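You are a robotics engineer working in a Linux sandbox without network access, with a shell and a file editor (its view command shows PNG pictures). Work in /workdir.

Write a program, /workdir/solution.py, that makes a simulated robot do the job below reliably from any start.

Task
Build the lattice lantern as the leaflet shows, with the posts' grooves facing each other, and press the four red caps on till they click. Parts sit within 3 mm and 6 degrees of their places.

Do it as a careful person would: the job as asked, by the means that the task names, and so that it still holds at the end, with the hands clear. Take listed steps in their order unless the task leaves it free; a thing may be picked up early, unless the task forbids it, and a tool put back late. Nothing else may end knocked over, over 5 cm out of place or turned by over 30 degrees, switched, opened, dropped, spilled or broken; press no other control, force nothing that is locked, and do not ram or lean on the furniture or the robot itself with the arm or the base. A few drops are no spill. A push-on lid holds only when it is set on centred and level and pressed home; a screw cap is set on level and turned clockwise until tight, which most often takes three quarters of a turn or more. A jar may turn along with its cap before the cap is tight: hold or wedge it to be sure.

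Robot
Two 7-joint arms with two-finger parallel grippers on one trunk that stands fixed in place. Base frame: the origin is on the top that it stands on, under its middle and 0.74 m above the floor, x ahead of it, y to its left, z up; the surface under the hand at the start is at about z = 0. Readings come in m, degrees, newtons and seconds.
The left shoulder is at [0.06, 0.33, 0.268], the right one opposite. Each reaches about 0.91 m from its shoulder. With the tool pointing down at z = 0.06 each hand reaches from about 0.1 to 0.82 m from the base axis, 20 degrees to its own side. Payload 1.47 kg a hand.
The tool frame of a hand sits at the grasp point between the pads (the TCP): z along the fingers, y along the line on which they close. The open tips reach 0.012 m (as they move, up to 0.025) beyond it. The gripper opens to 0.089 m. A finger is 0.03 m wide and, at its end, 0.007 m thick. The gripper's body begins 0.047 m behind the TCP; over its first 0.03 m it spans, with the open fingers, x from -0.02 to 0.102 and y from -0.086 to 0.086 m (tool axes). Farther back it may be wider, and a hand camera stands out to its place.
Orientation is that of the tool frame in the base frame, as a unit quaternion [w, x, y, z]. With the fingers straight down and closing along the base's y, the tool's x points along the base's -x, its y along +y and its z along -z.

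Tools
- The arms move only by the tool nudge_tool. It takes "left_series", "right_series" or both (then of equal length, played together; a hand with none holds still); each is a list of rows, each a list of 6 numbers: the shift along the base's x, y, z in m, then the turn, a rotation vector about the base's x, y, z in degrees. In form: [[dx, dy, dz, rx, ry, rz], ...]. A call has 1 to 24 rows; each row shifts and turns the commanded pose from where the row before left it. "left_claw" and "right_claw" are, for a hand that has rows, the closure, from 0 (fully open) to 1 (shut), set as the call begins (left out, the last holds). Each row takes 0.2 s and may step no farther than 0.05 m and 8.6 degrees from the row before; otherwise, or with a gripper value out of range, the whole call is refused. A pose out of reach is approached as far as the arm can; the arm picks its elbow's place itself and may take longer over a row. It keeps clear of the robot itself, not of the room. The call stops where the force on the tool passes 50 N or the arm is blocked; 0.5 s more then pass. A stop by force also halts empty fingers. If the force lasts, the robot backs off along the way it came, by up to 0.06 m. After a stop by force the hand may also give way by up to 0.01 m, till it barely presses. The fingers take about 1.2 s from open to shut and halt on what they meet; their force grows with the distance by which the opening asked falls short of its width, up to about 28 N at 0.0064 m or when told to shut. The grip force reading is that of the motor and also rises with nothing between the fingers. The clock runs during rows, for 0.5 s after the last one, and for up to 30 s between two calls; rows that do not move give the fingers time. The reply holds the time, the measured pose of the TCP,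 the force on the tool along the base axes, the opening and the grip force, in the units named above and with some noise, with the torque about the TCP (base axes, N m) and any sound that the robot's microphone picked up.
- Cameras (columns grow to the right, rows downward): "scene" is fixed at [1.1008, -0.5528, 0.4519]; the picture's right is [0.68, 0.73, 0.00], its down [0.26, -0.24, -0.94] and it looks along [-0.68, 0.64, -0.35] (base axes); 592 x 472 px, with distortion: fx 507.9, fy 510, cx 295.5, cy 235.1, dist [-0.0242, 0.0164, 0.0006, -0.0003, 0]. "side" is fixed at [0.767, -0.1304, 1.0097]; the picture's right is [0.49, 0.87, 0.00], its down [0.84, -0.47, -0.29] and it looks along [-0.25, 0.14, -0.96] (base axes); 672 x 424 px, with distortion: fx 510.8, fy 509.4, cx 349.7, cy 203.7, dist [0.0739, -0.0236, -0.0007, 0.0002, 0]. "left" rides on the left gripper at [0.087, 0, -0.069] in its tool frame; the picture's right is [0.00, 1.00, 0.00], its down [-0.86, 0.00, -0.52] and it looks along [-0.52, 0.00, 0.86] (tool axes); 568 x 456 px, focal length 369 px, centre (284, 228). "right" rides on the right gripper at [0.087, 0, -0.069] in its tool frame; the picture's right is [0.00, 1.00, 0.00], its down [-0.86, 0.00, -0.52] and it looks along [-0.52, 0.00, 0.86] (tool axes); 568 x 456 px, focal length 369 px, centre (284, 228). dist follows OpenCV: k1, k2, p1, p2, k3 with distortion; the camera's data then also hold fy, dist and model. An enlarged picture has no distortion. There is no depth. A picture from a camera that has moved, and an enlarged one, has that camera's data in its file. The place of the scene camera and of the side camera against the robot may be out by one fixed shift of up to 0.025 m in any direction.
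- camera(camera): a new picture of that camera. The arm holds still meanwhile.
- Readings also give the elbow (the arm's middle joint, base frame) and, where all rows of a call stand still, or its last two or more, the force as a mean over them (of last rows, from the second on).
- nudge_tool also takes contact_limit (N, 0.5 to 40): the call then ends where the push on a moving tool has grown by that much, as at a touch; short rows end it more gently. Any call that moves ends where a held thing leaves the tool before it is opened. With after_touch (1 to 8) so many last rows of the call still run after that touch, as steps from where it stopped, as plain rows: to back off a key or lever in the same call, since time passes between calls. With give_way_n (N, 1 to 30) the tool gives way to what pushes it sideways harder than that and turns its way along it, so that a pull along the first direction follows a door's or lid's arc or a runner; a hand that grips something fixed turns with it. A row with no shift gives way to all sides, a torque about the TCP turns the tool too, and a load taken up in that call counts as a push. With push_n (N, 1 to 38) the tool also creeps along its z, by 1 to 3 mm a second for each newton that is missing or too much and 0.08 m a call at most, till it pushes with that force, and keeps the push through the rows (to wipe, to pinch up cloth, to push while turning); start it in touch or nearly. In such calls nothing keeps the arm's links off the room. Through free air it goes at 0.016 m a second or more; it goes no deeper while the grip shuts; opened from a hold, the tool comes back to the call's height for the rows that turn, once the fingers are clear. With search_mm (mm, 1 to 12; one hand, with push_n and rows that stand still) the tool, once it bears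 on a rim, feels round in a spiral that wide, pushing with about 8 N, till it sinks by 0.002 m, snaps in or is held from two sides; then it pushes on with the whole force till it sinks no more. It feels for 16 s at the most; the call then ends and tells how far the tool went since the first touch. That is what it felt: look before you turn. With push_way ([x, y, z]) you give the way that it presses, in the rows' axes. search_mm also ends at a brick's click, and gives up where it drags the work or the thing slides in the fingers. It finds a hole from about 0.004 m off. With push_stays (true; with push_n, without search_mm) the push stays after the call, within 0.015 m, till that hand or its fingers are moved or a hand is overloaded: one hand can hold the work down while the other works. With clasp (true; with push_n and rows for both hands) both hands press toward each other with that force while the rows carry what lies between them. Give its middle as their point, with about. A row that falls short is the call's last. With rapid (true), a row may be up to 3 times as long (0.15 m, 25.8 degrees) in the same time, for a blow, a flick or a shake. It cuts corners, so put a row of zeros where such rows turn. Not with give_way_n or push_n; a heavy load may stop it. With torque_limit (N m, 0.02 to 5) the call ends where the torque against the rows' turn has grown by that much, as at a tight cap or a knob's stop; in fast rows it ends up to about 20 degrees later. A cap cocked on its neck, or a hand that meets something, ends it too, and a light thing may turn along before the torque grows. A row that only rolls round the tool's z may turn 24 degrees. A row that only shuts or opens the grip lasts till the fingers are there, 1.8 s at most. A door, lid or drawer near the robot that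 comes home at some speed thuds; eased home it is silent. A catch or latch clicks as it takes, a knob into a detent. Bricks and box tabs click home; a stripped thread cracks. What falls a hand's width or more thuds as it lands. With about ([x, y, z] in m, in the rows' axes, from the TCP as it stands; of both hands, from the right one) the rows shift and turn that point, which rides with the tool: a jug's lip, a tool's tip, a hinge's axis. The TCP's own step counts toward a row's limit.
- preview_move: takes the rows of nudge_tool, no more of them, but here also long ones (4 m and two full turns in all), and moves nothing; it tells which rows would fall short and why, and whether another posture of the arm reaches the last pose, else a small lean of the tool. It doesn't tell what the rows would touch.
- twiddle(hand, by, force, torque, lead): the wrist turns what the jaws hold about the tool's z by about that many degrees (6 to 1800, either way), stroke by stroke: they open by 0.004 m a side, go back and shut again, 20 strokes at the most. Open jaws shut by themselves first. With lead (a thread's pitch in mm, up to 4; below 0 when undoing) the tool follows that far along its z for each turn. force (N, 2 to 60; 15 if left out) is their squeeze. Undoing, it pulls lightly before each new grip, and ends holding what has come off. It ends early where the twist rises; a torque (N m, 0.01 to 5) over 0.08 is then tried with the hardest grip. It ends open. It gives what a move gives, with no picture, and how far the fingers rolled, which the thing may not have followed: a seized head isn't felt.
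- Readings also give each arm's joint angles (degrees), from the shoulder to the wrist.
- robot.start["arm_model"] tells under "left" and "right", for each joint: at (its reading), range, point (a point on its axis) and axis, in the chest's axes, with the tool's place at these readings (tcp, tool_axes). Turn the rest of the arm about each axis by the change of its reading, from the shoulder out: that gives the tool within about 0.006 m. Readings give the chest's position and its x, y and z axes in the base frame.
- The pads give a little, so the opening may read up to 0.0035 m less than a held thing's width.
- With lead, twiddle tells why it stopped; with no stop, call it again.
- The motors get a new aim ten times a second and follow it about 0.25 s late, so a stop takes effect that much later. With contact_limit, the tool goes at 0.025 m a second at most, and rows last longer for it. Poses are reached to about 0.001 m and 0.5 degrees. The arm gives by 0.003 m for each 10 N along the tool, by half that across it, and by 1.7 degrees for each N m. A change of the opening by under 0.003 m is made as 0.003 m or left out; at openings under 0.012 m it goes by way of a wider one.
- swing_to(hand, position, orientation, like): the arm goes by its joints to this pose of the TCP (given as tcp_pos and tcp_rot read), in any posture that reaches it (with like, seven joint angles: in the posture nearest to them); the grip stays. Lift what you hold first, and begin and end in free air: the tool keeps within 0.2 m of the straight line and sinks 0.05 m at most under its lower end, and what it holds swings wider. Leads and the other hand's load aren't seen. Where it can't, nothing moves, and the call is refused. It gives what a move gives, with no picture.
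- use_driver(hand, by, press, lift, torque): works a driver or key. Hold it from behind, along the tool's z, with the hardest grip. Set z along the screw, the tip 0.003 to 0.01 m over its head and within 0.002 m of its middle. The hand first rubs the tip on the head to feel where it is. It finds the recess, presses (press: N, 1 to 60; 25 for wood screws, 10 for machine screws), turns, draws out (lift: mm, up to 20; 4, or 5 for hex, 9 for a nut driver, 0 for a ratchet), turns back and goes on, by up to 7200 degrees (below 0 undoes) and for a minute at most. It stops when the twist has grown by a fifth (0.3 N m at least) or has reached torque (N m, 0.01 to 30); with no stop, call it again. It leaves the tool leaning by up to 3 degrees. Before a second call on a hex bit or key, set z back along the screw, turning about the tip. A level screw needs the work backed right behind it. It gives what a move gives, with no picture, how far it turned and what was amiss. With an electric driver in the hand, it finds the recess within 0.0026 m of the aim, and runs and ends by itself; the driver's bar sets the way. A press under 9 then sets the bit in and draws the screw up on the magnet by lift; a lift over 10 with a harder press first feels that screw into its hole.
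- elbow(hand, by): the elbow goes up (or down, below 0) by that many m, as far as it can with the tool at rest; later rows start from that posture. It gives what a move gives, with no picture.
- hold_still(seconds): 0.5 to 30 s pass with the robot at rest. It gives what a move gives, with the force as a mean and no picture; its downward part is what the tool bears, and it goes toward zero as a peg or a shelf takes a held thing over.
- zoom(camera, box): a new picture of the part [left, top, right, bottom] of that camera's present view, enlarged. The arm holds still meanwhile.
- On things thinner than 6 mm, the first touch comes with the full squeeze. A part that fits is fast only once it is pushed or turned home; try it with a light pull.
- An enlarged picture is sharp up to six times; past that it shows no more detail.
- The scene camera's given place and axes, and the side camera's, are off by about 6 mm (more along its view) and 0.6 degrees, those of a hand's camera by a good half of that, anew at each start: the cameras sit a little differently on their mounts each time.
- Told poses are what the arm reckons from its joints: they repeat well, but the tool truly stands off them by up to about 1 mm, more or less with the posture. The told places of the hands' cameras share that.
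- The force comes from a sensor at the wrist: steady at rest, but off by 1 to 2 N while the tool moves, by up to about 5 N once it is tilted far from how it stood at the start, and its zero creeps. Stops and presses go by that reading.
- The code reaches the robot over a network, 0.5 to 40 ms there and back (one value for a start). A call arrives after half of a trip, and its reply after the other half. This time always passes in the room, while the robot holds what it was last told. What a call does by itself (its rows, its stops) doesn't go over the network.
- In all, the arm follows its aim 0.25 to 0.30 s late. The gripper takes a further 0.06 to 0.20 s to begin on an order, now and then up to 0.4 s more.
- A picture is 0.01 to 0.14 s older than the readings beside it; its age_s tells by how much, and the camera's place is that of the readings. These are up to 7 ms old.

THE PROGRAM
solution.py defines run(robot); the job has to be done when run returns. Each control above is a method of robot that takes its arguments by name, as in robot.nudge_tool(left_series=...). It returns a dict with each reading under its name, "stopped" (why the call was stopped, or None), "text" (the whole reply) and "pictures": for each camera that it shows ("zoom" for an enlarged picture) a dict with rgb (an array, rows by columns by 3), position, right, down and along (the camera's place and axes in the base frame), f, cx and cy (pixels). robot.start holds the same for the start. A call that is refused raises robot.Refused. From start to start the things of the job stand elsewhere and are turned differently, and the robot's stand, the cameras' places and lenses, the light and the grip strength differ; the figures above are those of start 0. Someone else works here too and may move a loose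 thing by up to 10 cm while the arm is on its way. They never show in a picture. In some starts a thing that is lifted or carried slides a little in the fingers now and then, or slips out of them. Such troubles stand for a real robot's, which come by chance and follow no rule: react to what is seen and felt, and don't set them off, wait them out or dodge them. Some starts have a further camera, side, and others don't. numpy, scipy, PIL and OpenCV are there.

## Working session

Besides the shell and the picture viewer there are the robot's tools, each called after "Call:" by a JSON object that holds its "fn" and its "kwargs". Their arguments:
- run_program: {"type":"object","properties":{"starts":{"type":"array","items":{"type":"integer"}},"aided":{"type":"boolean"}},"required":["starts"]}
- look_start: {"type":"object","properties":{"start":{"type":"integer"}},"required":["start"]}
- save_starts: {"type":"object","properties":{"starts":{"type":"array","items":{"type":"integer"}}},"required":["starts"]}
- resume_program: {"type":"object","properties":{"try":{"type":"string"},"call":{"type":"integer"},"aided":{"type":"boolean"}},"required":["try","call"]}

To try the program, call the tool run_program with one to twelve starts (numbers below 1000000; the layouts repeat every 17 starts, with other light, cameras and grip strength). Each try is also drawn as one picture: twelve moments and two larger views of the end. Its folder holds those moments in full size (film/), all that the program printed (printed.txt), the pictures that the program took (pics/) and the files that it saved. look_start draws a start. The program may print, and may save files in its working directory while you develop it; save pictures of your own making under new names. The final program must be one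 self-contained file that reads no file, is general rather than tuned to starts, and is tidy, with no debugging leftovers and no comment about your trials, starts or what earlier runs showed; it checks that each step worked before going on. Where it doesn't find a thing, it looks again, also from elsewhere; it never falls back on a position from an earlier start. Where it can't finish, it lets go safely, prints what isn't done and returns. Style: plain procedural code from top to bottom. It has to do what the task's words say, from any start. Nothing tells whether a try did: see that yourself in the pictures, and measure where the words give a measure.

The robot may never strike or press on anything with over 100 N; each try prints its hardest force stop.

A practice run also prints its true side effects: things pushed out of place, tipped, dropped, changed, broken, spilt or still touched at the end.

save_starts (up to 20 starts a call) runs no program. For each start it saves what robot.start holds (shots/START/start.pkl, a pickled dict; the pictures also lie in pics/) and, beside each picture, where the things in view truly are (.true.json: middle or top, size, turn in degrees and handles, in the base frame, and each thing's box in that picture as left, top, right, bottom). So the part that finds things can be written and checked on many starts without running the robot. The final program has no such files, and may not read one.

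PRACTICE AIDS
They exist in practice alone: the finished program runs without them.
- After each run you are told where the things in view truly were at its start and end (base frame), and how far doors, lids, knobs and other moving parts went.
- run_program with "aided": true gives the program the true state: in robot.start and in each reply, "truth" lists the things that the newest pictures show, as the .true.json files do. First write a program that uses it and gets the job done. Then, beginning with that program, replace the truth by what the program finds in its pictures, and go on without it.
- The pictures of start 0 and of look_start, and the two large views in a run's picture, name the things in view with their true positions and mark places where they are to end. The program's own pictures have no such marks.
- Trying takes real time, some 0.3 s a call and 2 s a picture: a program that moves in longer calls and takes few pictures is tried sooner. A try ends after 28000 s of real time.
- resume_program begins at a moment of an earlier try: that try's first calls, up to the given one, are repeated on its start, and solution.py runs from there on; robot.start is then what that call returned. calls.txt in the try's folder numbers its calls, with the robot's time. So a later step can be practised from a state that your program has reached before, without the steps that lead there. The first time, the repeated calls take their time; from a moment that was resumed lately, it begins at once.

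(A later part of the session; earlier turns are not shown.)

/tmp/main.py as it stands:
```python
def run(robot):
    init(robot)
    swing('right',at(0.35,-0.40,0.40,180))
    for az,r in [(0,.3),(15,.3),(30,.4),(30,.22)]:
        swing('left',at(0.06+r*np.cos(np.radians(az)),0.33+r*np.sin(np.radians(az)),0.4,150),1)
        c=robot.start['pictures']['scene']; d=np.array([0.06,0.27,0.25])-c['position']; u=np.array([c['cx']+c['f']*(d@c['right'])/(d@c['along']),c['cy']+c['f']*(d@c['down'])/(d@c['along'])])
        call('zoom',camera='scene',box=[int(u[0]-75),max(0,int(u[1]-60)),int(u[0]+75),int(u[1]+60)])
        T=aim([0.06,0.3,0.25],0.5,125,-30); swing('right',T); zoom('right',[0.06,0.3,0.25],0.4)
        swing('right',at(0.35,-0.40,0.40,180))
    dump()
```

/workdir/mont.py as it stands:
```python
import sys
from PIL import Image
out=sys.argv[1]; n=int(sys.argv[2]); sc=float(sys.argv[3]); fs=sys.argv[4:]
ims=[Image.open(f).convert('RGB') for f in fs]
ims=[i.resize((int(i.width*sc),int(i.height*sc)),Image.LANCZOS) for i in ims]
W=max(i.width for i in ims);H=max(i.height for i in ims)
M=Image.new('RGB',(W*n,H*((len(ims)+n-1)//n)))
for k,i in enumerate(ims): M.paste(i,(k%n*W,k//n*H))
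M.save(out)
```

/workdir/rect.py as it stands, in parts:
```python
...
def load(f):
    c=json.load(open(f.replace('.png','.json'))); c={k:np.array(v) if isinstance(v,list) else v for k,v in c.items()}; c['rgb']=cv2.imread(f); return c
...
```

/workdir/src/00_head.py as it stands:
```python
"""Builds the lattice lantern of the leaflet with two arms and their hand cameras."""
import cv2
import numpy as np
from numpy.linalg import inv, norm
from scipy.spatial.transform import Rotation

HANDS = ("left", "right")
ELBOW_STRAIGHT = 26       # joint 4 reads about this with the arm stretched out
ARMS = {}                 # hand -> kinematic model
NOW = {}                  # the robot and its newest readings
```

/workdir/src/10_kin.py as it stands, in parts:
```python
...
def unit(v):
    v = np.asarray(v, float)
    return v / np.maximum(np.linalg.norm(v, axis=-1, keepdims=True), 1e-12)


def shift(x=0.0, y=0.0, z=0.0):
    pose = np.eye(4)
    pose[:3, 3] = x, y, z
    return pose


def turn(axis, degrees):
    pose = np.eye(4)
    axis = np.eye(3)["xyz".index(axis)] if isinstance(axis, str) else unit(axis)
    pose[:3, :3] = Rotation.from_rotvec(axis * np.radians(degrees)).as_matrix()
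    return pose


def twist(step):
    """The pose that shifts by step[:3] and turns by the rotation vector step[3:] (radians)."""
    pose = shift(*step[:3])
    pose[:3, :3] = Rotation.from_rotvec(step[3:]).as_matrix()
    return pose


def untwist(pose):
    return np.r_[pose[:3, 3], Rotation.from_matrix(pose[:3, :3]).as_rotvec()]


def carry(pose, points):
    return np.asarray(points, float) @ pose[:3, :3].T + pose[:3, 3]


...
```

Call:
{"fn": "run_program", "kwargs": {"starts": [1]}}

```text
start 1: the program crashed; ended at 8 s after 5 calls; force stops 0; side effects: none; picture: runs/008_start1/film.png
truly, at the start (base frame, m): oak lantern base middle [0.425, 0.02, 0.029], turned 90.0 degrees; red candle cup middle [0.623, -0.314, 0.024], turned -145.0 degrees; battery candle middle [0.579, 0.143, 0.037], turned -99.0 degrees; grooved walnut post middle [0.546, -0.305, 0.096], turned 90.0 degrees; lattice panel middle [0.492, 0.325, 0.064], turned 90.0 degrees; maple rail middle [0.32, 0.162, 0.022], turned -137.0 degrees; grooved walnut post middle [0.492, -0.305, 0.096], turned 90.0 degrees; lattice panel middle [0.444, 0.325, 0.064], turned 90.0 degrees; maple rail middle [0.404, 0.21, 0.022], turned -105.0 degrees; grooved walnut post middle [0.438, -0.305, 0.096], turned 90.0 degrees; lattice panel middle [0.396, 0.325, 0.064], turned 90.0 degrees; maple rail middle [0.444, 0.185, 0.022], turned 90.0 degrees; grooved walnut post middle [0.384, -0.305, 0.096], turned 90.0 degrees; lattice panel middle [0.348, 0.325, 0.064], turned 90.0 degrees; maple rail middle [0.492, 0.185, 0.022], turned 90.0 degrees; oak top frame middle [0.41, -0.163, 0.017], turned 90.0 degrees
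truly, at the end (base frame, m): oak lantern base middle [0.425, 0.02, 0.029], turned 90.0 degrees; red candle cup middle [0.623, -0.314, 0.024], turned -145.0 degrees; battery candle middle [0.579, 0.143, 0.037], turned -99.0 degrees; grooved walnut post middle [0.546, -0.305, 0.096], turned 90.0 degrees; lattice panel middle [0.492, 0.325, 0.064], turned 90.0 degrees; maple rail middle [0.32, 0.162, 0.022], turned -137.0 degrees; grooved walnut post middle [0.492, -0.305, 0.096], turned 90.0 degrees; lattice panel middle [0.444, 0.325, 0.064], turned 90.0 degrees; maple rail middle [0.404, 0.21, 0.022], turned -105.0 degrees; grooved walnut post middle [0.438, -0.305, 0.096], turned 90.0 degrees; lattice panel middle [0.396, 0.325, 0.064], turned 90.0 degrees; maple rail middle [0.444, 0.185, 0.022], turned 90.0 degrees; grooved walnut post middle [0.384, -0.305, 0.096], turned 90.0 degrees; lattice panel middle [0.348, 0.325, 0.064], turned 90.0 degrees; maple rail middle [0.492, 0.185, 0.022], turned 90.0 degrees; oak top frame middle [0.41, -0.163, 0.017], turned 90.0 degrees
swing left t 7.1 err [-0.1 -0.8  0.1] [ 0.11 -0.03  0.34] F [0.0, -0.1, -0.1] q [0.2, -32.3, 0.0, 117.9, -0.1, 94.3, -29.5] 
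   want [  0.01 -32.23   0.   117.93   0.01  94.29 -29.99] [63.07]
  then left t 7.8 err [ 0.  -0.7  0.2] [ 0.11 -0.03  0.2 ] F [-0.1, 0.1, -0.3] q [0.3, -32.3, -0.1, 117.9, -0.1, 94.3, -29.6] 
Traceback (most recent call last):
  File "solution.py", line 182, in run
    call('zoom',camera='scene',box=[int(u[0]-75),max(0,int(u[1]-60)),int(u[0]+75),int(u[1]+60)])
    ~~~~^^^^^^^^^^^^^^^^^^^^^^^^^^^^^^^^^^^^^^^^^^^^^^^^^^^^^^^^^^^^^^^^^^^^^^^^^^^^^^^^^^^^^^^^
  File "solution.py", line 143, in call
    r=getattr(NOW['robot'],name)(**k); NOW.update(r); LOG.append((name,k,{a:b for a,b in NOW.items() if a!='robot'})); return r
Refused: 625 is not a number from 0 to 592
```

```bash
cd /workdir; python3 mont.py v/a.png 4 0.7 $(ls runs/008_start1/pics/*.png | tail -n +5)
```

```text
Traceback (most recent call last):
  File "/workdir/mont.py", line 6, in <module>
    W=max(i.width for i in ims);H=max(i.height for i in ims)
ValueError: max() iterable argument is empty
```

View /workdir/v/a.png

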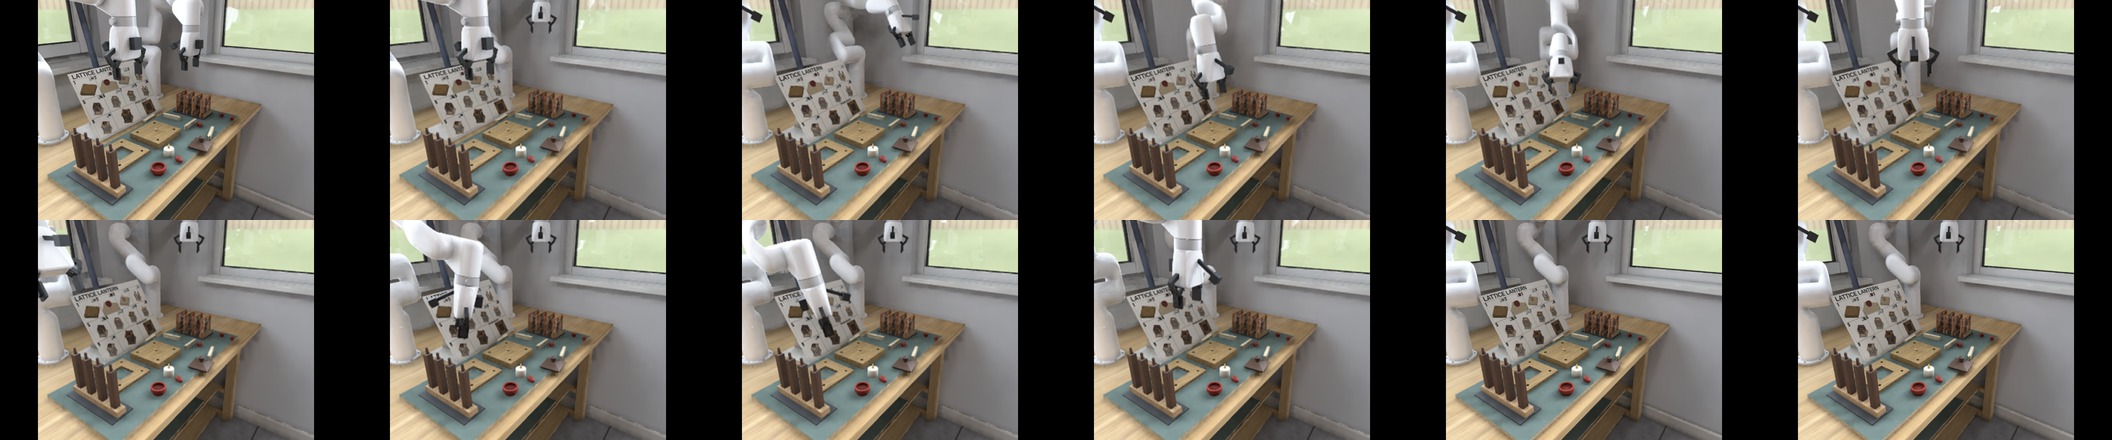

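```bash
cd /workdir; sed -i "s/call('zoom',camera='scene',box=.*/call('zoom',camera='scene',box=[442,70,592,190])/" /tmp/main.py; cat src/00_head.py src/10_kin.py dev2.py /tmp/main.py > solution.py
```

```text
(no output)
```

Call:
{"fn": "run_program", "kwargs": {"starts": [1], "aided": true}}

```text
start 1: the program ran to its end; ended at 43 s after 34 calls; force stops 0; side effects: lantern leaflet is still touched; picture: runs/009_start1/film.png
truly, at the start (base frame, m): oak lantern base middle [0.425, 0.02, 0.029], turned 90.0 degrees; red candle cup middle [0.623, -0.314, 0.024], turned -145.0 degrees; battery candle middle [0.579, 0.143, 0.037], turned -99.0 degrees; grooved walnut post middle [0.546, -0.305, 0.096], turned 90.0 degrees; lattice panel middle [0.492, 0.325, 0.064], turned 90.0 degrees; maple rail middle [0.32, 0.162, 0.022], turned -137.0 degrees; grooved walnut post middle [0.492, -0.305, 0.096], turned 90.0 degrees; lattice panel middle [0.444, 0.325, 0.064], turned 90.0 degrees; maple rail middle [0.404, 0.21, 0.022], turned -105.0 degrees; grooved walnut post middle [0.438, -0.305, 0.096], turned 90.0 degrees; lattice panel middle [0.396, 0.325, 0.064], turned 90.0 degrees; maple rail middle [0.444, 0.185, 0.022], turned 90.0 degrees; grooved walnut post middle [0.384, -0.305, 0.096], turned 90.0 degrees; lattice panel middle [0.348, 0.325, 0.064], turned 90.0 degrees; maple rail middle [0.492, 0.185, 0.022], turned 90.0 degrees; oak top frame middle [0.41, -0.163, 0.017], turned 90.0 degrees
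truly, at the end (base frame, m): oak lantern base middle [0.425, 0.02, 0.029], turned 90.0 degrees; red candle cup middle [0.623, -0.314, 0.024], turned -146.0 degrees; battery candle middle [0.579, 0.143, 0.037], turned -99.0 degrees; grooved walnut post middle [0.546, -0.305, 0.096], turned 90.0 degrees; lattice panel middle [0.492, 0.325, 0.064], turned 90.0 degrees; maple rail middle [0.322, 0.162, 0.022], turned -135.0 degrees; grooved walnut post middle [0.492, -0.305, 0.096], turned 90.0 degrees; lattice panel middle [0.444, 0.325, 0.064], turned 90.0 degrees; maple rail middle [0.404, 0.21, 0.022], turned -105.0 degrees; grooved walnut post middle [0.438, -0.305, 0.096], turned 90.0 degrees; lattice panel middle [0.396, 0.325, 0.064], turned 90.0 degrees; maple rail middle [0.444, 0.185, 0.022], turned 90.0 degrees; grooved walnut post middle [0.384, -0.305, 0.096], turned 90.0 degrees; lattice panel middle [0.348, 0.325, 0.064], turned 90.0 degrees; maple rail middle [0.492, 0.185, 0.022], turned 90.0 degrees; oak top frame middle [0.41, -0.163, 0.017], turned 90.0 degrees
swing left t 7.1 err [-0.1 -0.8  0.1] [ 0.11 -0.03  0.34] F [0.0, -0.1, -0.1] q [0.2, -32.3, 0.0, 117.9, -0.1, 94.3, -29.5] 
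   want [  0.01 -32.23   0.   117.93   0.01  94.29 -29.99] [63.07]
  then left t 7.8 err [ 0.  -0.7  0.2] [ 0.11 -0.03  0.2 ] F [-0.1, 0.1, -0.3] q [0.3, -32.3, -0.1, 117.9, -0.1, 94.3, -29.6] 
swing left t 16.3 err [0.02 0.35 0.  ] [-0.03 -0.11  0.2 ] F [0.3, 0.0, 0.3] q [-15.2, -32.3, 0.0, 118.0, 0.1, 94.2, -45.0] 
   want [-15.   -32.23   0.   117.93   0.01  94.29 -45.  ] [63.07]
  then left t 17.0 err [ 0.22 -0.15 -0.1 ] [ 0.11 -0.03  0.2 ] F [0.1, -0.1, 0.2] q [-15.1, -32.3, 0.1, 118.0, 0.0, 94.2, -44.8] 
swing left t 25.7 err [-0.11  0.3   0.4 ] [-0.11  0.03  0.09] F [-0.1, 0.0, -0.1] q [-29.1, -13.5, -0.8, 102.7, -0.2, 90.9, -59.8] 
   want [-30.   -13.57   0.   102.87   0.01  90.69 -60.  ] [76.87]
  then left t 26.4 err [-0.31  0.5   0.2 ] [-0.   -0.   -0.02] F [-0.1, 0.0, -0.2] q [-29.0, -13.5, -0.8, 102.8, -0.2, 90.7, -59.8] 
swing left t 35.2 err [-0.73  0.2  -0.3 ] [ 0.11 -0.03  0.09] F [0.0, -0.1, -0.1] q [-27.8, -47.1, -1.1, 126.3, -0.9, 100.7, -58.7] 
   want [-30.   -46.9    0.   126.1    0.01 100.79 -60.  ] [54.9]
  then left t 36.0 err [-0.33  0.3  -0.1 ] [-0.   -0.    0.09] F [0.3, 0.1, -0.2] q [-27.8, -46.9, -1.1, 126.1, -0.9, 100.8, -58.7]
```

```bash
cd /workdir; python3 mont.py v/a.png 4 0.7 $(ls runs/009_start1/pics/*.png | tail -n +5)
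```

```text
(no output)
```

View /workdir/v/a.png

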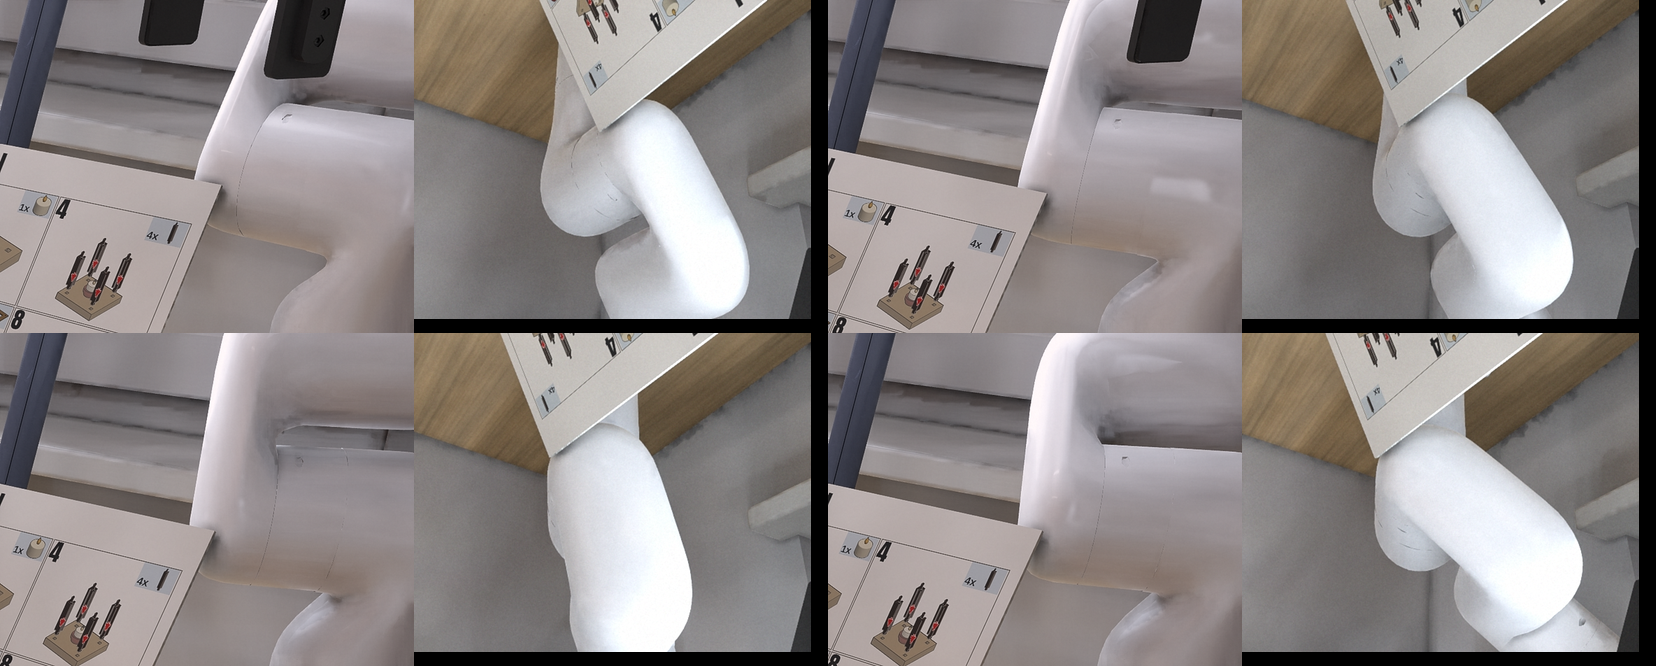

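```bash
cd /workdir
python3 - <<'E'
import pickle
for n,k,r in pickle.load(open('/workdir/runs/006_start1/log.pkl','rb')):
    if n=='zoom':
        p=r['pictures']['zoom']; b=k['box']; s=p['f']/369.1; print(b,p['rgb'].shape,p['f'],p['cx'],p['cy'],'centre px',round(284+(284-p['cx'])/s,2),round(228+(228-p['cy'])/s,2),(b[0]+b[2])/2,(b[1]+b[3])/2, round(568/(b[2]-b[0]),3),round(456/(b[3]-b[1]),3),round(s,3))
E
cat > src/20_shapes.py <<'E'
# ---------------------------------------------------------------- shapes of the parts (given in mm)

def square(hx, hy=None, x=0, y=0):
    return np.array([[1, 1], [-1, 1], [-1, -1], [1, -1]]) * [hx, hy or hx] + [x, y]


def disc(r, x=0, y=0):
    a = np.arange(32) * np.pi / 16
    return np.c_[x + r * np.cos(a), y + r * np.sin(a)]


def loft(*levels):
    """Rings of corners (height, outline), from the bottom up."""
    return np.array([np.c_[ring, np.full(len(ring), z)] for z, ring in levels], float) / 1000


def prism(ring, bottom, top):
    return loft((bottom, ring), (top, ring))


def lathe(*profile):
    return loft(*[(z, disc(r)) for z, r in profile])


def edges(rings, skip=()):
    """Rows of (start, end, the two faces' normals); a clockwise outline is a hole. Skips the rings named."""
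    ahead = np.roll(rings, -1, axis=1)
    sides = unit(np.cross(ahead[:-1] - rings[:-1], rings[1:] - rings[:-1]))
    up = np.broadcast_to([0.0, 0, 1], rings[:1].shape)
    faces = np.concatenate([-up, sides, up])
    level = np.stack([rings, ahead, faces[:-1], faces[1:]], axis=2)
    upright = np.stack([rings[:-1], rings[1:], np.roll(sides, 1, axis=1), sides], axis=2)
    return np.concatenate([np.delete(level, list(skip), axis=0), upright]).reshape(-1, 4, 3)


def rim(ring, bottom, top, level=1):
    """The edge of a hole's mouth: at its top (level 1) or bottom (0)."""
    return edges(prism(ring[::-1], bottom, top), skip=[1 - level])[:len(ring)]


def hull(corners):
    """The planes (normal, offset) that bound a convex body."""
    return np.unique(ConvexHull(corners.reshape(-1, 3)).equations.round(6) + 0.0, axis=0)


def skin(rings, spacing):
    """Points all over a convex loft."""
    corners = rings.reshape(-1, 3)
    points = []
    for a, b, c in corners[ConvexHull(corners).simplices]:
        n = int(max(norm(b - a), norm(c - a), norm(c - b)) / spacing * 2) + 1
        i, j = np.triu_indices(n + 1)
        points.append(a + np.outer(i / n, b - a) + np.outer(1 - j / n, c - a))
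    points = np.concatenate([corners] + points)
    return points[np.unique(np.round(points / spacing), axis=0, return_index=True)[1]]


def shape(bodies, lines=None, rounding=0.0, colour=None):
    """A part: convex bodies that hide and block things, and points along the edges that a camera sees."""
    lines = np.concatenate([edges(b) for b in bodies] if lines is None else lines)
    length = norm(lines[:, 1] - lines[:, 0], axis=1)
    count = np.ceil(length / max(0.001, length.max() / 100)).astype(int)
    line = np.repeat(np.arange(len(lines)), count)
    part_way = np.concatenate([(np.arange(n) + 0.5) / n for n in count])
    corners = np.concatenate([b.reshape(-1, 3) for b in bodies])
    middle = (corners.min(axis=0) + corners.max(axis=0)) / 2
    return dict(point=lines[line, 0] + part_way[:, None] * (lines[line, 1] - lines[line, 0]),
                way=((lines[:, 1] - lines[:, 0]) / count[:, None])[line], faces=lines[line, 2:],
                sharp=np.einsum("ij,ij->i", lines[line, 2], lines[line, 3]) < 0.8,
                rounding=rounding / 1000, colour=colour, bodies=bodies, corners=corners, middle=middle,
                radius=norm(corners - middle, axis=1).max(),
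                hulls=[hull(b[:, ::2] if b.shape[1] > 16 else b) for b in bodies],
                skin=np.concatenate([skin(b, max(0.004, length.max() / 30)) for b in bodies]))


def make_shapes():
    corners = square(54)
    base, peg = prism(square(76), 0, 24), lathe((24, 5), (32.5, 5), (34, 3.9))
    bars = [prism(square(*b), 0, 10) for b in ((76, 21, 0, 55), (76, 21, 0, -55), (21, 34, 55, 0), (21, 34, -55, 0))]
    section = np.array([[10, 10], [3.7, 10], [3.7, 5], [-3.7, 5], [-3.7, 10], [-10, 10],
                        [-10, -10], [10, -10], [10, -3.7], [5, -3.7], [5, 3.7], [10, 3.7]])
    tenon = loft((-18, square(3.7)), (-15.5, square(5)), (0, square(5)))
    pin = lathe((117, 4), (137, 4), (140, 2.4))
    plan = np.array([[48.5, 3], [43.7, 3], [43.7, 6.4], [-43.7, 6.4], [-43.7, 3], [-48.5, 3]])
    bowl, foot = lathe((3, 19.8), (11.5, 25.4), (24, 25.4)), lathe((0, 19.8), (3, 19.8))
    wax, flame = lathe((0, 17.8), (1.5, 19), (31, 19), (32, 18)), lathe((32, 3.3), (37, 4.5), (49, 0.8))
    collar = lathe((0, 9.3), (1.8, 10.2), (13, 10.2), (15, 8.3))
    dome = lathe((15, 8.3), (18, 8.9), (21, 7.8), (25, 5.3), (27, 2.5), (27.5, 0.8))
    plug = loft((0, square(31.3)), (2.5, square(33.3)), (8, square(33.3)))
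    hip = loft((8, square(39)), (12, square(39)), (23.2, square(11)))
    neck, knob = lathe((23.2, 7), (28, 7)), lathe((28, 7), (30, 10.4), (41.5, 10.4), (45, 6))
    board = prism(square(1.5, 210, -1.5), 0, 298) @ turn("y", -31.5)[:3, :3].T
    return dict(
        base=shape([base, peg], [edges(base)] + [rim(square(5.25, 5.25, *c), 0, 24) for c in corners], 0.4, "oak"),
        frame=shape(bars, [edges(prism(square(76), 0, 10)), rim(square(34), 0, 10), rim(square(34), 0, 10, 0)]
                    + [rim(disc(4.75, *c), 0, 10) for c in corners], 0.4, "oak"),
        post=shape([prism(square(10), 0, 117), tenon, pin],
                   [edges(prism(section, 0, 117)), edges(tenon, [1, 2]), edges(pin, [0, 1])], 0.4, "walnut"),
        panel=shape([prism(square(48.5, 3), 0, 97)], None, 0.5, "cherry"),
        rail=shape([prism(square(43.7, 6.4), 0, 20), prism(square(48.5, 3), 0, 20)],
                   [edges(prism(np.r_[plan, -plan], 0, 20))], 0.7, "maple"),
        cup=shape([bowl, foot], [edges(bowl, [0]), edges(foot, [1]), rim(disc(19.8), 0, 24)], 0.4, "red"),
        candle=shape([wax, flame], [edges(wax), edges(flame, [0, 1])], 0.0, "white"),
        cap=shape([collar, dome], [edges(collar, [1, 2]), edges(dome, range(6)), rim(disc(4.5), 0, 9, 0)], 0.0, "red"),
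        roof=shape([hip, plug, neck, knob], [edges(hip), edges(plug, [1, 2]), edges(knob, [0, 1, 2, 3])], 0.0, "walnut"),
        leaflet=shape([board], [edges(prism(square(1.5, 210, -1.5), 0, 298)) @ turn("y", -31.5)[:3, :3].T], 0.0, "white"))


def finger_tip(width):
    """How far the finger tips reach beyond the TCP at this opening."""
    return np.sqrt(0.0547 ** 2 - (width / 2 - 0.01) ** 2) - 0.0297


def hand_boxes(width):
    """The gripper at this opening as boxes (low corner, high corner) in the tool frame; the pads come first."""
    y, z = width / 2, finger_tip(width)
    sides = [([-0.016, y, z - 0.040], [0.016, y + 0.007, z]),
             ([-0.010, y, z - 0.040], [0.010, y + 0.0135, z - 0.009]),
             ([-0.014, y + 0.001, -0.050], [0.014, y + 0.022, z - 0.038]),
             ([-0.010, y + 0.001, -0.055], [0.010, y + 0.037, z - 0.050]),
             ([-0.008, 0.040, -0.090], [0.008, 0.054 + 0.74 * y, z - 0.060])]
    boxes = [box for low, high in sides
             for box in ((low, high), ([low[0], -high[1], low[2]], [high[0], -low[1], high[2]]))]
    return np.array(boxes + [([-0.029, -0.053, -0.085], [0.029, 0.053, -0.045]),
                             ([-0.039, -0.052, -0.190], [0.039, 0.052, -0.085]),
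                             ([-0.058, -0.017, -0.120], [-0.030, 0.017, -0.075]),
                             ([0.071, -0.015, -0.098], [0.112, 0.015, -0.060]),
                             ([0.030, -0.006, -0.128], [0.090, 0.006, -0.085])])


def box_corners(boxes):
    pick = np.array(list(np.ndindex(2, 2, 2)))
    return boxes[:, pick, np.arange(3)]


E
cat > src/30_fit.py <<'E'
# ---------------------------------------------------------------- fitting a part's edges to pictures

def project(view, points):
    """Pixels (column, row) and depths of points."""
    local = (points - view["pose"][:3, 3]) @ view["pose"][:3, :3]
    depth = np.maximum(local[..., 2], 1e-3)
    return local[..., :2] / depth[..., None] * view["f"] + view["centre"], depth


def sample(image, pixels, outside=0):
    pixels = np.clip(pixels, -1e4, 1e4).astype(np.float32)
    flat = pixels.reshape(-1, 2)
    rows = np.pad(flat, ((0, -len(flat) % 1024), (0, 0))).reshape(-1, 1024, 2)
    values = cv2.remap(image, rows, None, cv2.INTER_LINEAR, borderValue=(outside,) * 4)
    return values.reshape((-1,) + image.shape[2:])[:len(flat)].reshape(pixels.shape[:-1] + image.shape[2:])


def hidden(eye, points, form, pose, margin):
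    """Which points the body hides from the eye, when it is grown by margin."""
    eye, points = carry(inv(pose), eye), carry(inv(pose), points)
    ray = eye - points
    along = np.clip(np.einsum("ij,ij->i", form["middle"] - points, ray) / (ray ** 2).sum(axis=1), 0, 1)
    near = np.flatnonzero(norm(points + along[:, None] * ray - form["middle"], axis=1) < form["radius"] + 0.002)
    result = np.zeros(len(points), bool)
    for planes in form["hulls"] if len(near) else []:
        slope = ray[near] @ planes[:, :3].T
        at = (margin - points[near] @ planes[:, :3].T - planes[:, 3]) / np.where(np.abs(slope) < 1e-9, 1e-9, slope)
        enter = np.where(slope <= -1e-9, at, 0).max(axis=1)
        result[near] |= np.maximum(enter, 0) < np.where(slope > -1e-9, at, 1).min(axis=1)
    return result


def visible_edges(view, items, others, most=400):
    """Evenly spread edge points that this view sees: places, outward normals in the picture, and which are outlines."""
    eye = view["pose"][:3, 3]
    found = []
    for number, (kind, pose) in enumerate(items):
        form = SHAPES[kind]
        sight = unit(carry(inv(pose), eye) - form["point"])
        front = np.einsum("ijk,ik->ij", form["faces"], sight) > 0
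        outline = front[:, 0] != front[:, 1]
        use = outline | (form["sharp"] & front[:, 0])
        way, sight, outline, faces = form["way"][use], sight[use], outline[use], form["faces"][use]
        across = unit(np.cross(way, sight))
        out = faces.sum(axis=1)
        across *= np.where(np.einsum("ij,ij->i", across, out) < 0, -1, 1)[:, None]
        inset = out / (1 + np.maximum(np.einsum("ij,ij->i", faces[:, 0], faces[:, 1]), 0))[:, None]
        points = form["point"][use] + form["rounding"] * (np.where(outline[:, None], across, unit(out)) - inset)
        turned = pose[:3, :3].T
        found.append(np.c_[carry(pose, points), way @ turned, across @ turned, outline, np.full(len(way), number),
                           carry(pose, form["point"][use])])
    found = np.concatenate(found)
    pixels, depth = project(view, found[:, :3])
    keep = (depth > 0.03) & (sample(view["clear"], pixels) > 0.99)
    found, pixels = found[keep], pixels[keep]
    way = project(view, found[:, :3] + found[:, 3:6])[0] - pixels
    run = np.cumsum(norm(way, axis=1))
    keep = np.diff(run // max(3.0, run[-1] / most), prepend=-1) > 0 if len(run) else []
    found, pixels, way = found[keep], pixels[keep], way[keep]
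    keep = np.ones(len(found), bool)
    for kind, pose in items:
        keep &= ~hidden(eye, found[:, 11:], SHAPES[kind], pose, -0.00015)
    for kind, pose in others:
        keep &= ~hidden(eye, found[:, 11:] + 0.002 * unit(eye - found[:, 11:]), SHAPES[kind], pose, 0.0007)
    found, pixels, way = found[keep], pixels[keep], unit(way[keep])
    normal = way[:, ::-1] * [1, -1]
    outward = project(view, found[:, :3] + 1e-4 * found[:, 6:9])[0] - pixels
    normal *= np.where(np.einsum("ij,ij->i", normal, outward) < 0, -1, 1)[:, None]
    return found[:, :3], pixels, normal, found[:, 9] > 0, found[:, 10].astype(int)


def edge_evidence(view, items, others, pivot, reach):
    """For each visible edge point: how it moves with the pose, and the colour steps found across it."""
    points, pixels, normal, outline, item = visible_edges(view, items, others)
    if not len(points):
        return None
    depth = project(view, points)[1]
    pull = np.c_[normal * view["f"], -np.einsum("ij,ij->i", normal, pixels - view["centre"])] / depth[:, None]
    pull = pull @ view["pose"][:3, :3].T @ pivot[:3, :3]
    slopes = np.c_[pull, np.cross(carry(inv(pivot), points), pull)]
    line = pixels[:, None] + np.arange(-reach - 2, reach + 3)[:, None] * normal[:, None]
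    beside = normal[:, None, ::-1] * [1, -1]
    colours = sum(sample(view["image"], line + k * beside) for k in (-2, -1, 0, 1, 2)) / 5
    step = norm(colours[:, 2:] - colours[:, :-2], axis=2) / (colours[:, 1:-1].mean(axis=2) + 40)
    before, here, after = step[:, :-2], step[:, 1:-1], step[:, 2:]
    peak = (here > before) & (here >= after) & (here > 0.035) & (sample(view["clear"], line[:, 2:-2]) > 0.99)
    strength = peak * here / (here + 0.1)
    for number, (kind, _) in enumerate(items):
        mine = outline & (item == number)
        if mine.any() and "classes" in view:
            match = sample(view["classes"][SHAPES[kind]["colour"]], line[mine])
            strength[mine] *= 0.6 + 0.4 * (match[:, :-4] - match[:, 4:])
    strength[~outline] *= 0.7
    offset = np.arange(-reach, reach + 1) + 0.5 * (after - before) / np.maximum(2 * here - before - after, 1e-6) * peak
    return slopes, strength, offset, outline, depth / view["f"]


def gather_evidence(views, items, others, pivot, reach):
    found = [edge_evidence(view, items, others + view.get("held", []), pivot, reach) for view in views]
    found = [f for f in found if f is not None]
    return [np.concatenate(column) for column in zip(*found)] if found else None


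def search_step(slopes, strength, spread, offset, rng):
    """The step of the pose, within its spread, that lays most edge points on colour steps."""
    reach = strength.shape[1] // 2
    places = np.arange(-reach, reach + 1)
    rows = np.arange(len(slopes)) * len(places) + reach
    best, scale = np.zeros((1, 6)), 1.0
    for _ in range(7):
        width = np.maximum(norm(slopes * spread, axis=1) * scale * 0.9, 1.5)
        ramp = places * 0.5 / width[:, None]
        smooth = np.maximum(np.maximum.accumulate(strength + ramp, axis=1) - ramp,
                            np.maximum.accumulate((strength - ramp)[:, ::-1], axis=1)[:, ::-1] + ramp)
        tries = np.r_[best, best[rng.integers(len(best), size=500)] + rng.normal(size=(500, 6)) * spread * scale]
        moved = np.rint(np.clip(tries @ slopes.T, -reach, reach)).astype(int)
        score = smooth.ravel()[moved + rows].mean(axis=1) - 0.004 * (((tries + offset) / spread) ** 2).sum(axis=1)
        best, scale = tries[np.argsort(-score)[:6]], scale * 0.6
    return best[0]


def fit(views, items, others, spread, pivot=None):
    """Moves the items (kind, pose) as one rigid thing, about a pivot, until their edges lie on the pictures' edges.

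    spread is how far off they may be: three shifts in mm and three turns in degrees, in the pivot's axes.
    Returns the motion, the share of the outline that the pictures bear out, and the motion's information matrix.
    """
    if pivot is None:
        pivot = shift(*np.mean([carry(pose, SHAPES[kind]["middle"]) for kind, pose in items], axis=0))
    spread = np.r_[np.array(spread[:3]) / 1000, np.radians(spread[3:])]
    rng = np.random.default_rng(0)
    state = np.eye(4)
    size = max(SHAPES[kind]["radius"] for kind, _ in items)
    scale = max(view["f"] / norm(view["pose"][:3, 3] - pivot[:3, 3]) for view in views)
    wide = int(np.clip(2.5 * scale * (spread[:3].max() + size * spread[3:].max()), 8, 90))
    for stage in range(5):
        motion = pivot @ state @ inv(pivot)
        evidence = gather_evidence(views, [(kind, motion @ pose) for kind, pose in items], others, pivot,
                                   (wide, max(wide // 2, 8), 5, 4, 4)[stage])
        if evidence is None or len(evidence[0]) < 12:
            return np.eye(4), 0.0, np.diag(spread ** -2.0)
        slopes, strength, offset, outline, pixel = evidence
        if stage < 2:
            some = slice(None, None, len(slopes) // 400 + 1)
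            step = search_step(slopes[some], strength[some], spread * (1, 0.3)[stage], untwist(state) * (1, 0.3)[stage], rng)
        else:
            step, rows = np.zeros(6), np.arange(len(slopes))
            for _ in range(4):
                slack = np.maximum(0.00025 / pixel, 1.0) * (1.6, 1.1, 0.8)[stage - 2]
                miss = offset - (slopes @ step)[:, None]
                weight = strength / (1 + (miss / slack[:, None]) ** 2) ** 2
                nearest = weight.argmax(axis=1)
                weight, miss = weight[rows, nearest], miss[rows, nearest]
                information = (slopes.T * weight) @ slopes + np.diag(spread ** -2.0)
                step += np.linalg.solve(information, slopes.T @ (weight * miss) - (untwist(state) + step) / spread ** 2)
        state = twist(step) @ state
    agreed = (weight > 0.04) & (np.abs(miss) < np.maximum(0.0005 / pixel, 1.2))
    return pivot @ state @ inv(pivot), (agreed & outline).sum() / (outline.sum() + 5), information


E
cat > src/00_head.py <<'E'
"""Builds the lattice lantern of the leaflet with two arms and their hand cameras."""
import cv2
import numpy as np
from numpy.linalg import inv, norm
from scipy.optimize import least_squares
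from scipy.spatial import ConvexHull
from scipy.spatial.transform import Rotation

HANDS = ("left", "right")
ELBOW_STRAIGHT = 26       # joint 4 reads about this with the arm stretched out
ARMS = {}                 # hand -> kinematic model
SHAPES = {}
NOW = {}                  # the robot and its newest readings


E
python3 - <<'E'
import pickle,glob,numpy as np
from scipy.spatial.transform import Rotation
M=[]
for f in glob.glob('/workdir/runs/007_*/log.pkl'):
  for n,k,r in pickle.load(open(f,'rb')):
    if n=='camera' and k['camera']!='scene':
        h=k['camera']; p=r['pictures'][h]; q=r[h+'_tcp_rot']; R=Rotation.from_quat([*q[1:],q[0]]).as_matrix()
        M.append(np.r_[R.T@(p['position']-r[h+'_tcp_pos']),R.T@p['along'],R.T@p['right'],p['f']])
np.set_printoptions(precision=5,suppress=True); print(np.mean(M,0),np.std(M,0))
E
```

```text
[210, 168, 357, 286] (456, 568, 3) 1426.2 285.9 231.9 centre px 283.51 226.99 283.5 227.0 3.864 3.864 3.864
[210, 168, 357, 286] (456, 568, 3) 1426.2 285.9 231.9 centre px 283.51 226.99 283.5 227.0 3.864 3.864 3.864
[210, 168, 357, 286] (456, 568, 3) 1426.2 285.9 231.9 centre px 283.51 226.99 283.5 227.0 3.864 3.864 3.864
[182, 146, 385, 308] (456, 568, 3) 1032.8 285.4 230.8 centre px 283.5 227.0 283.5 227.0 2.798 2.815 2.798
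[182, 146, 385, 308] (456, 568, 3) 1032.8 285.4 230.8 centre px 283.5 227.0 283.5 227.0 2.798 2.815 2.798
[182, 146, 385, 308] (456, 568, 3) 1032.8 285.4 230.8 centre px 283.5 227.0 283.5 227.0 2.798 2.815 2.798
[174, 140, 395, 317] (456, 568, 3) 948.6 282.7 226.7 centre px 284.51 228.51 284.5 228.5 2.57 2.576 2.57
[236, 190, 332, 267] (456, 568, 3) 2183.8 284.0 225.0 centre px 284.0 228.51 284.0 228.5 5.917 5.922 5.917
[174, 140, 395, 317] (456, 568, 3) 948.6 282.7 226.7 centre px 284.51 228.51 284.5 228.5 2.57 2.576 2.57
[156, 153, 414, 359] (456, 568, 3) 812.6 281.8 166.4 centre px 285.0 255.98 285.0 256.0 2.202 2.214 2.202
[311, 134, 407, 211] (456, 568, 3) 2183.8 -159.8 556.4 centre px 359.01 172.49 359.0 172.5 5.917 5.922 5.917
[237, 171, 333, 248] (456, 568, 3) 2183.8 278.1 337.5 centre px 285.0 209.49 285.0 209.5 5.917 5.922 5.917
[201, 171, 367, 303] (456, 568, 3) 1262.9 284.0 197.2 centre px 284.0 237.0 284.0 237.0 3.422 3.455 3.422
[230, 183, 339, 271] (456, 568, 3) 1912.6 281.4 233.2 centre px 284.5 227.0 284.5 227.0 5.211 5.182 5.182
[228, 184, 336, 271] (456, 568, 3) 1934.6 294.5 230.6 centre px 282.0 227.5 282.0 227.5 5.259 5.241 5.241
[235, 187, 331, 264] (456, 568, 3) 2183.8 289.9 242.8 centre px 283.0 225.5 283.0 225.5 5.917 5.922 5.917
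[  0.0864   -0.00001  -0.06854  -0.51709  -0.0001    0.85594   0.00016
   1.00001   0.00021 369.1    ] [0.00082 0.0007  0.00057 0.00099 0.00127 0.00061 0.00119 0.00004 0.00131
 0.     ]
```

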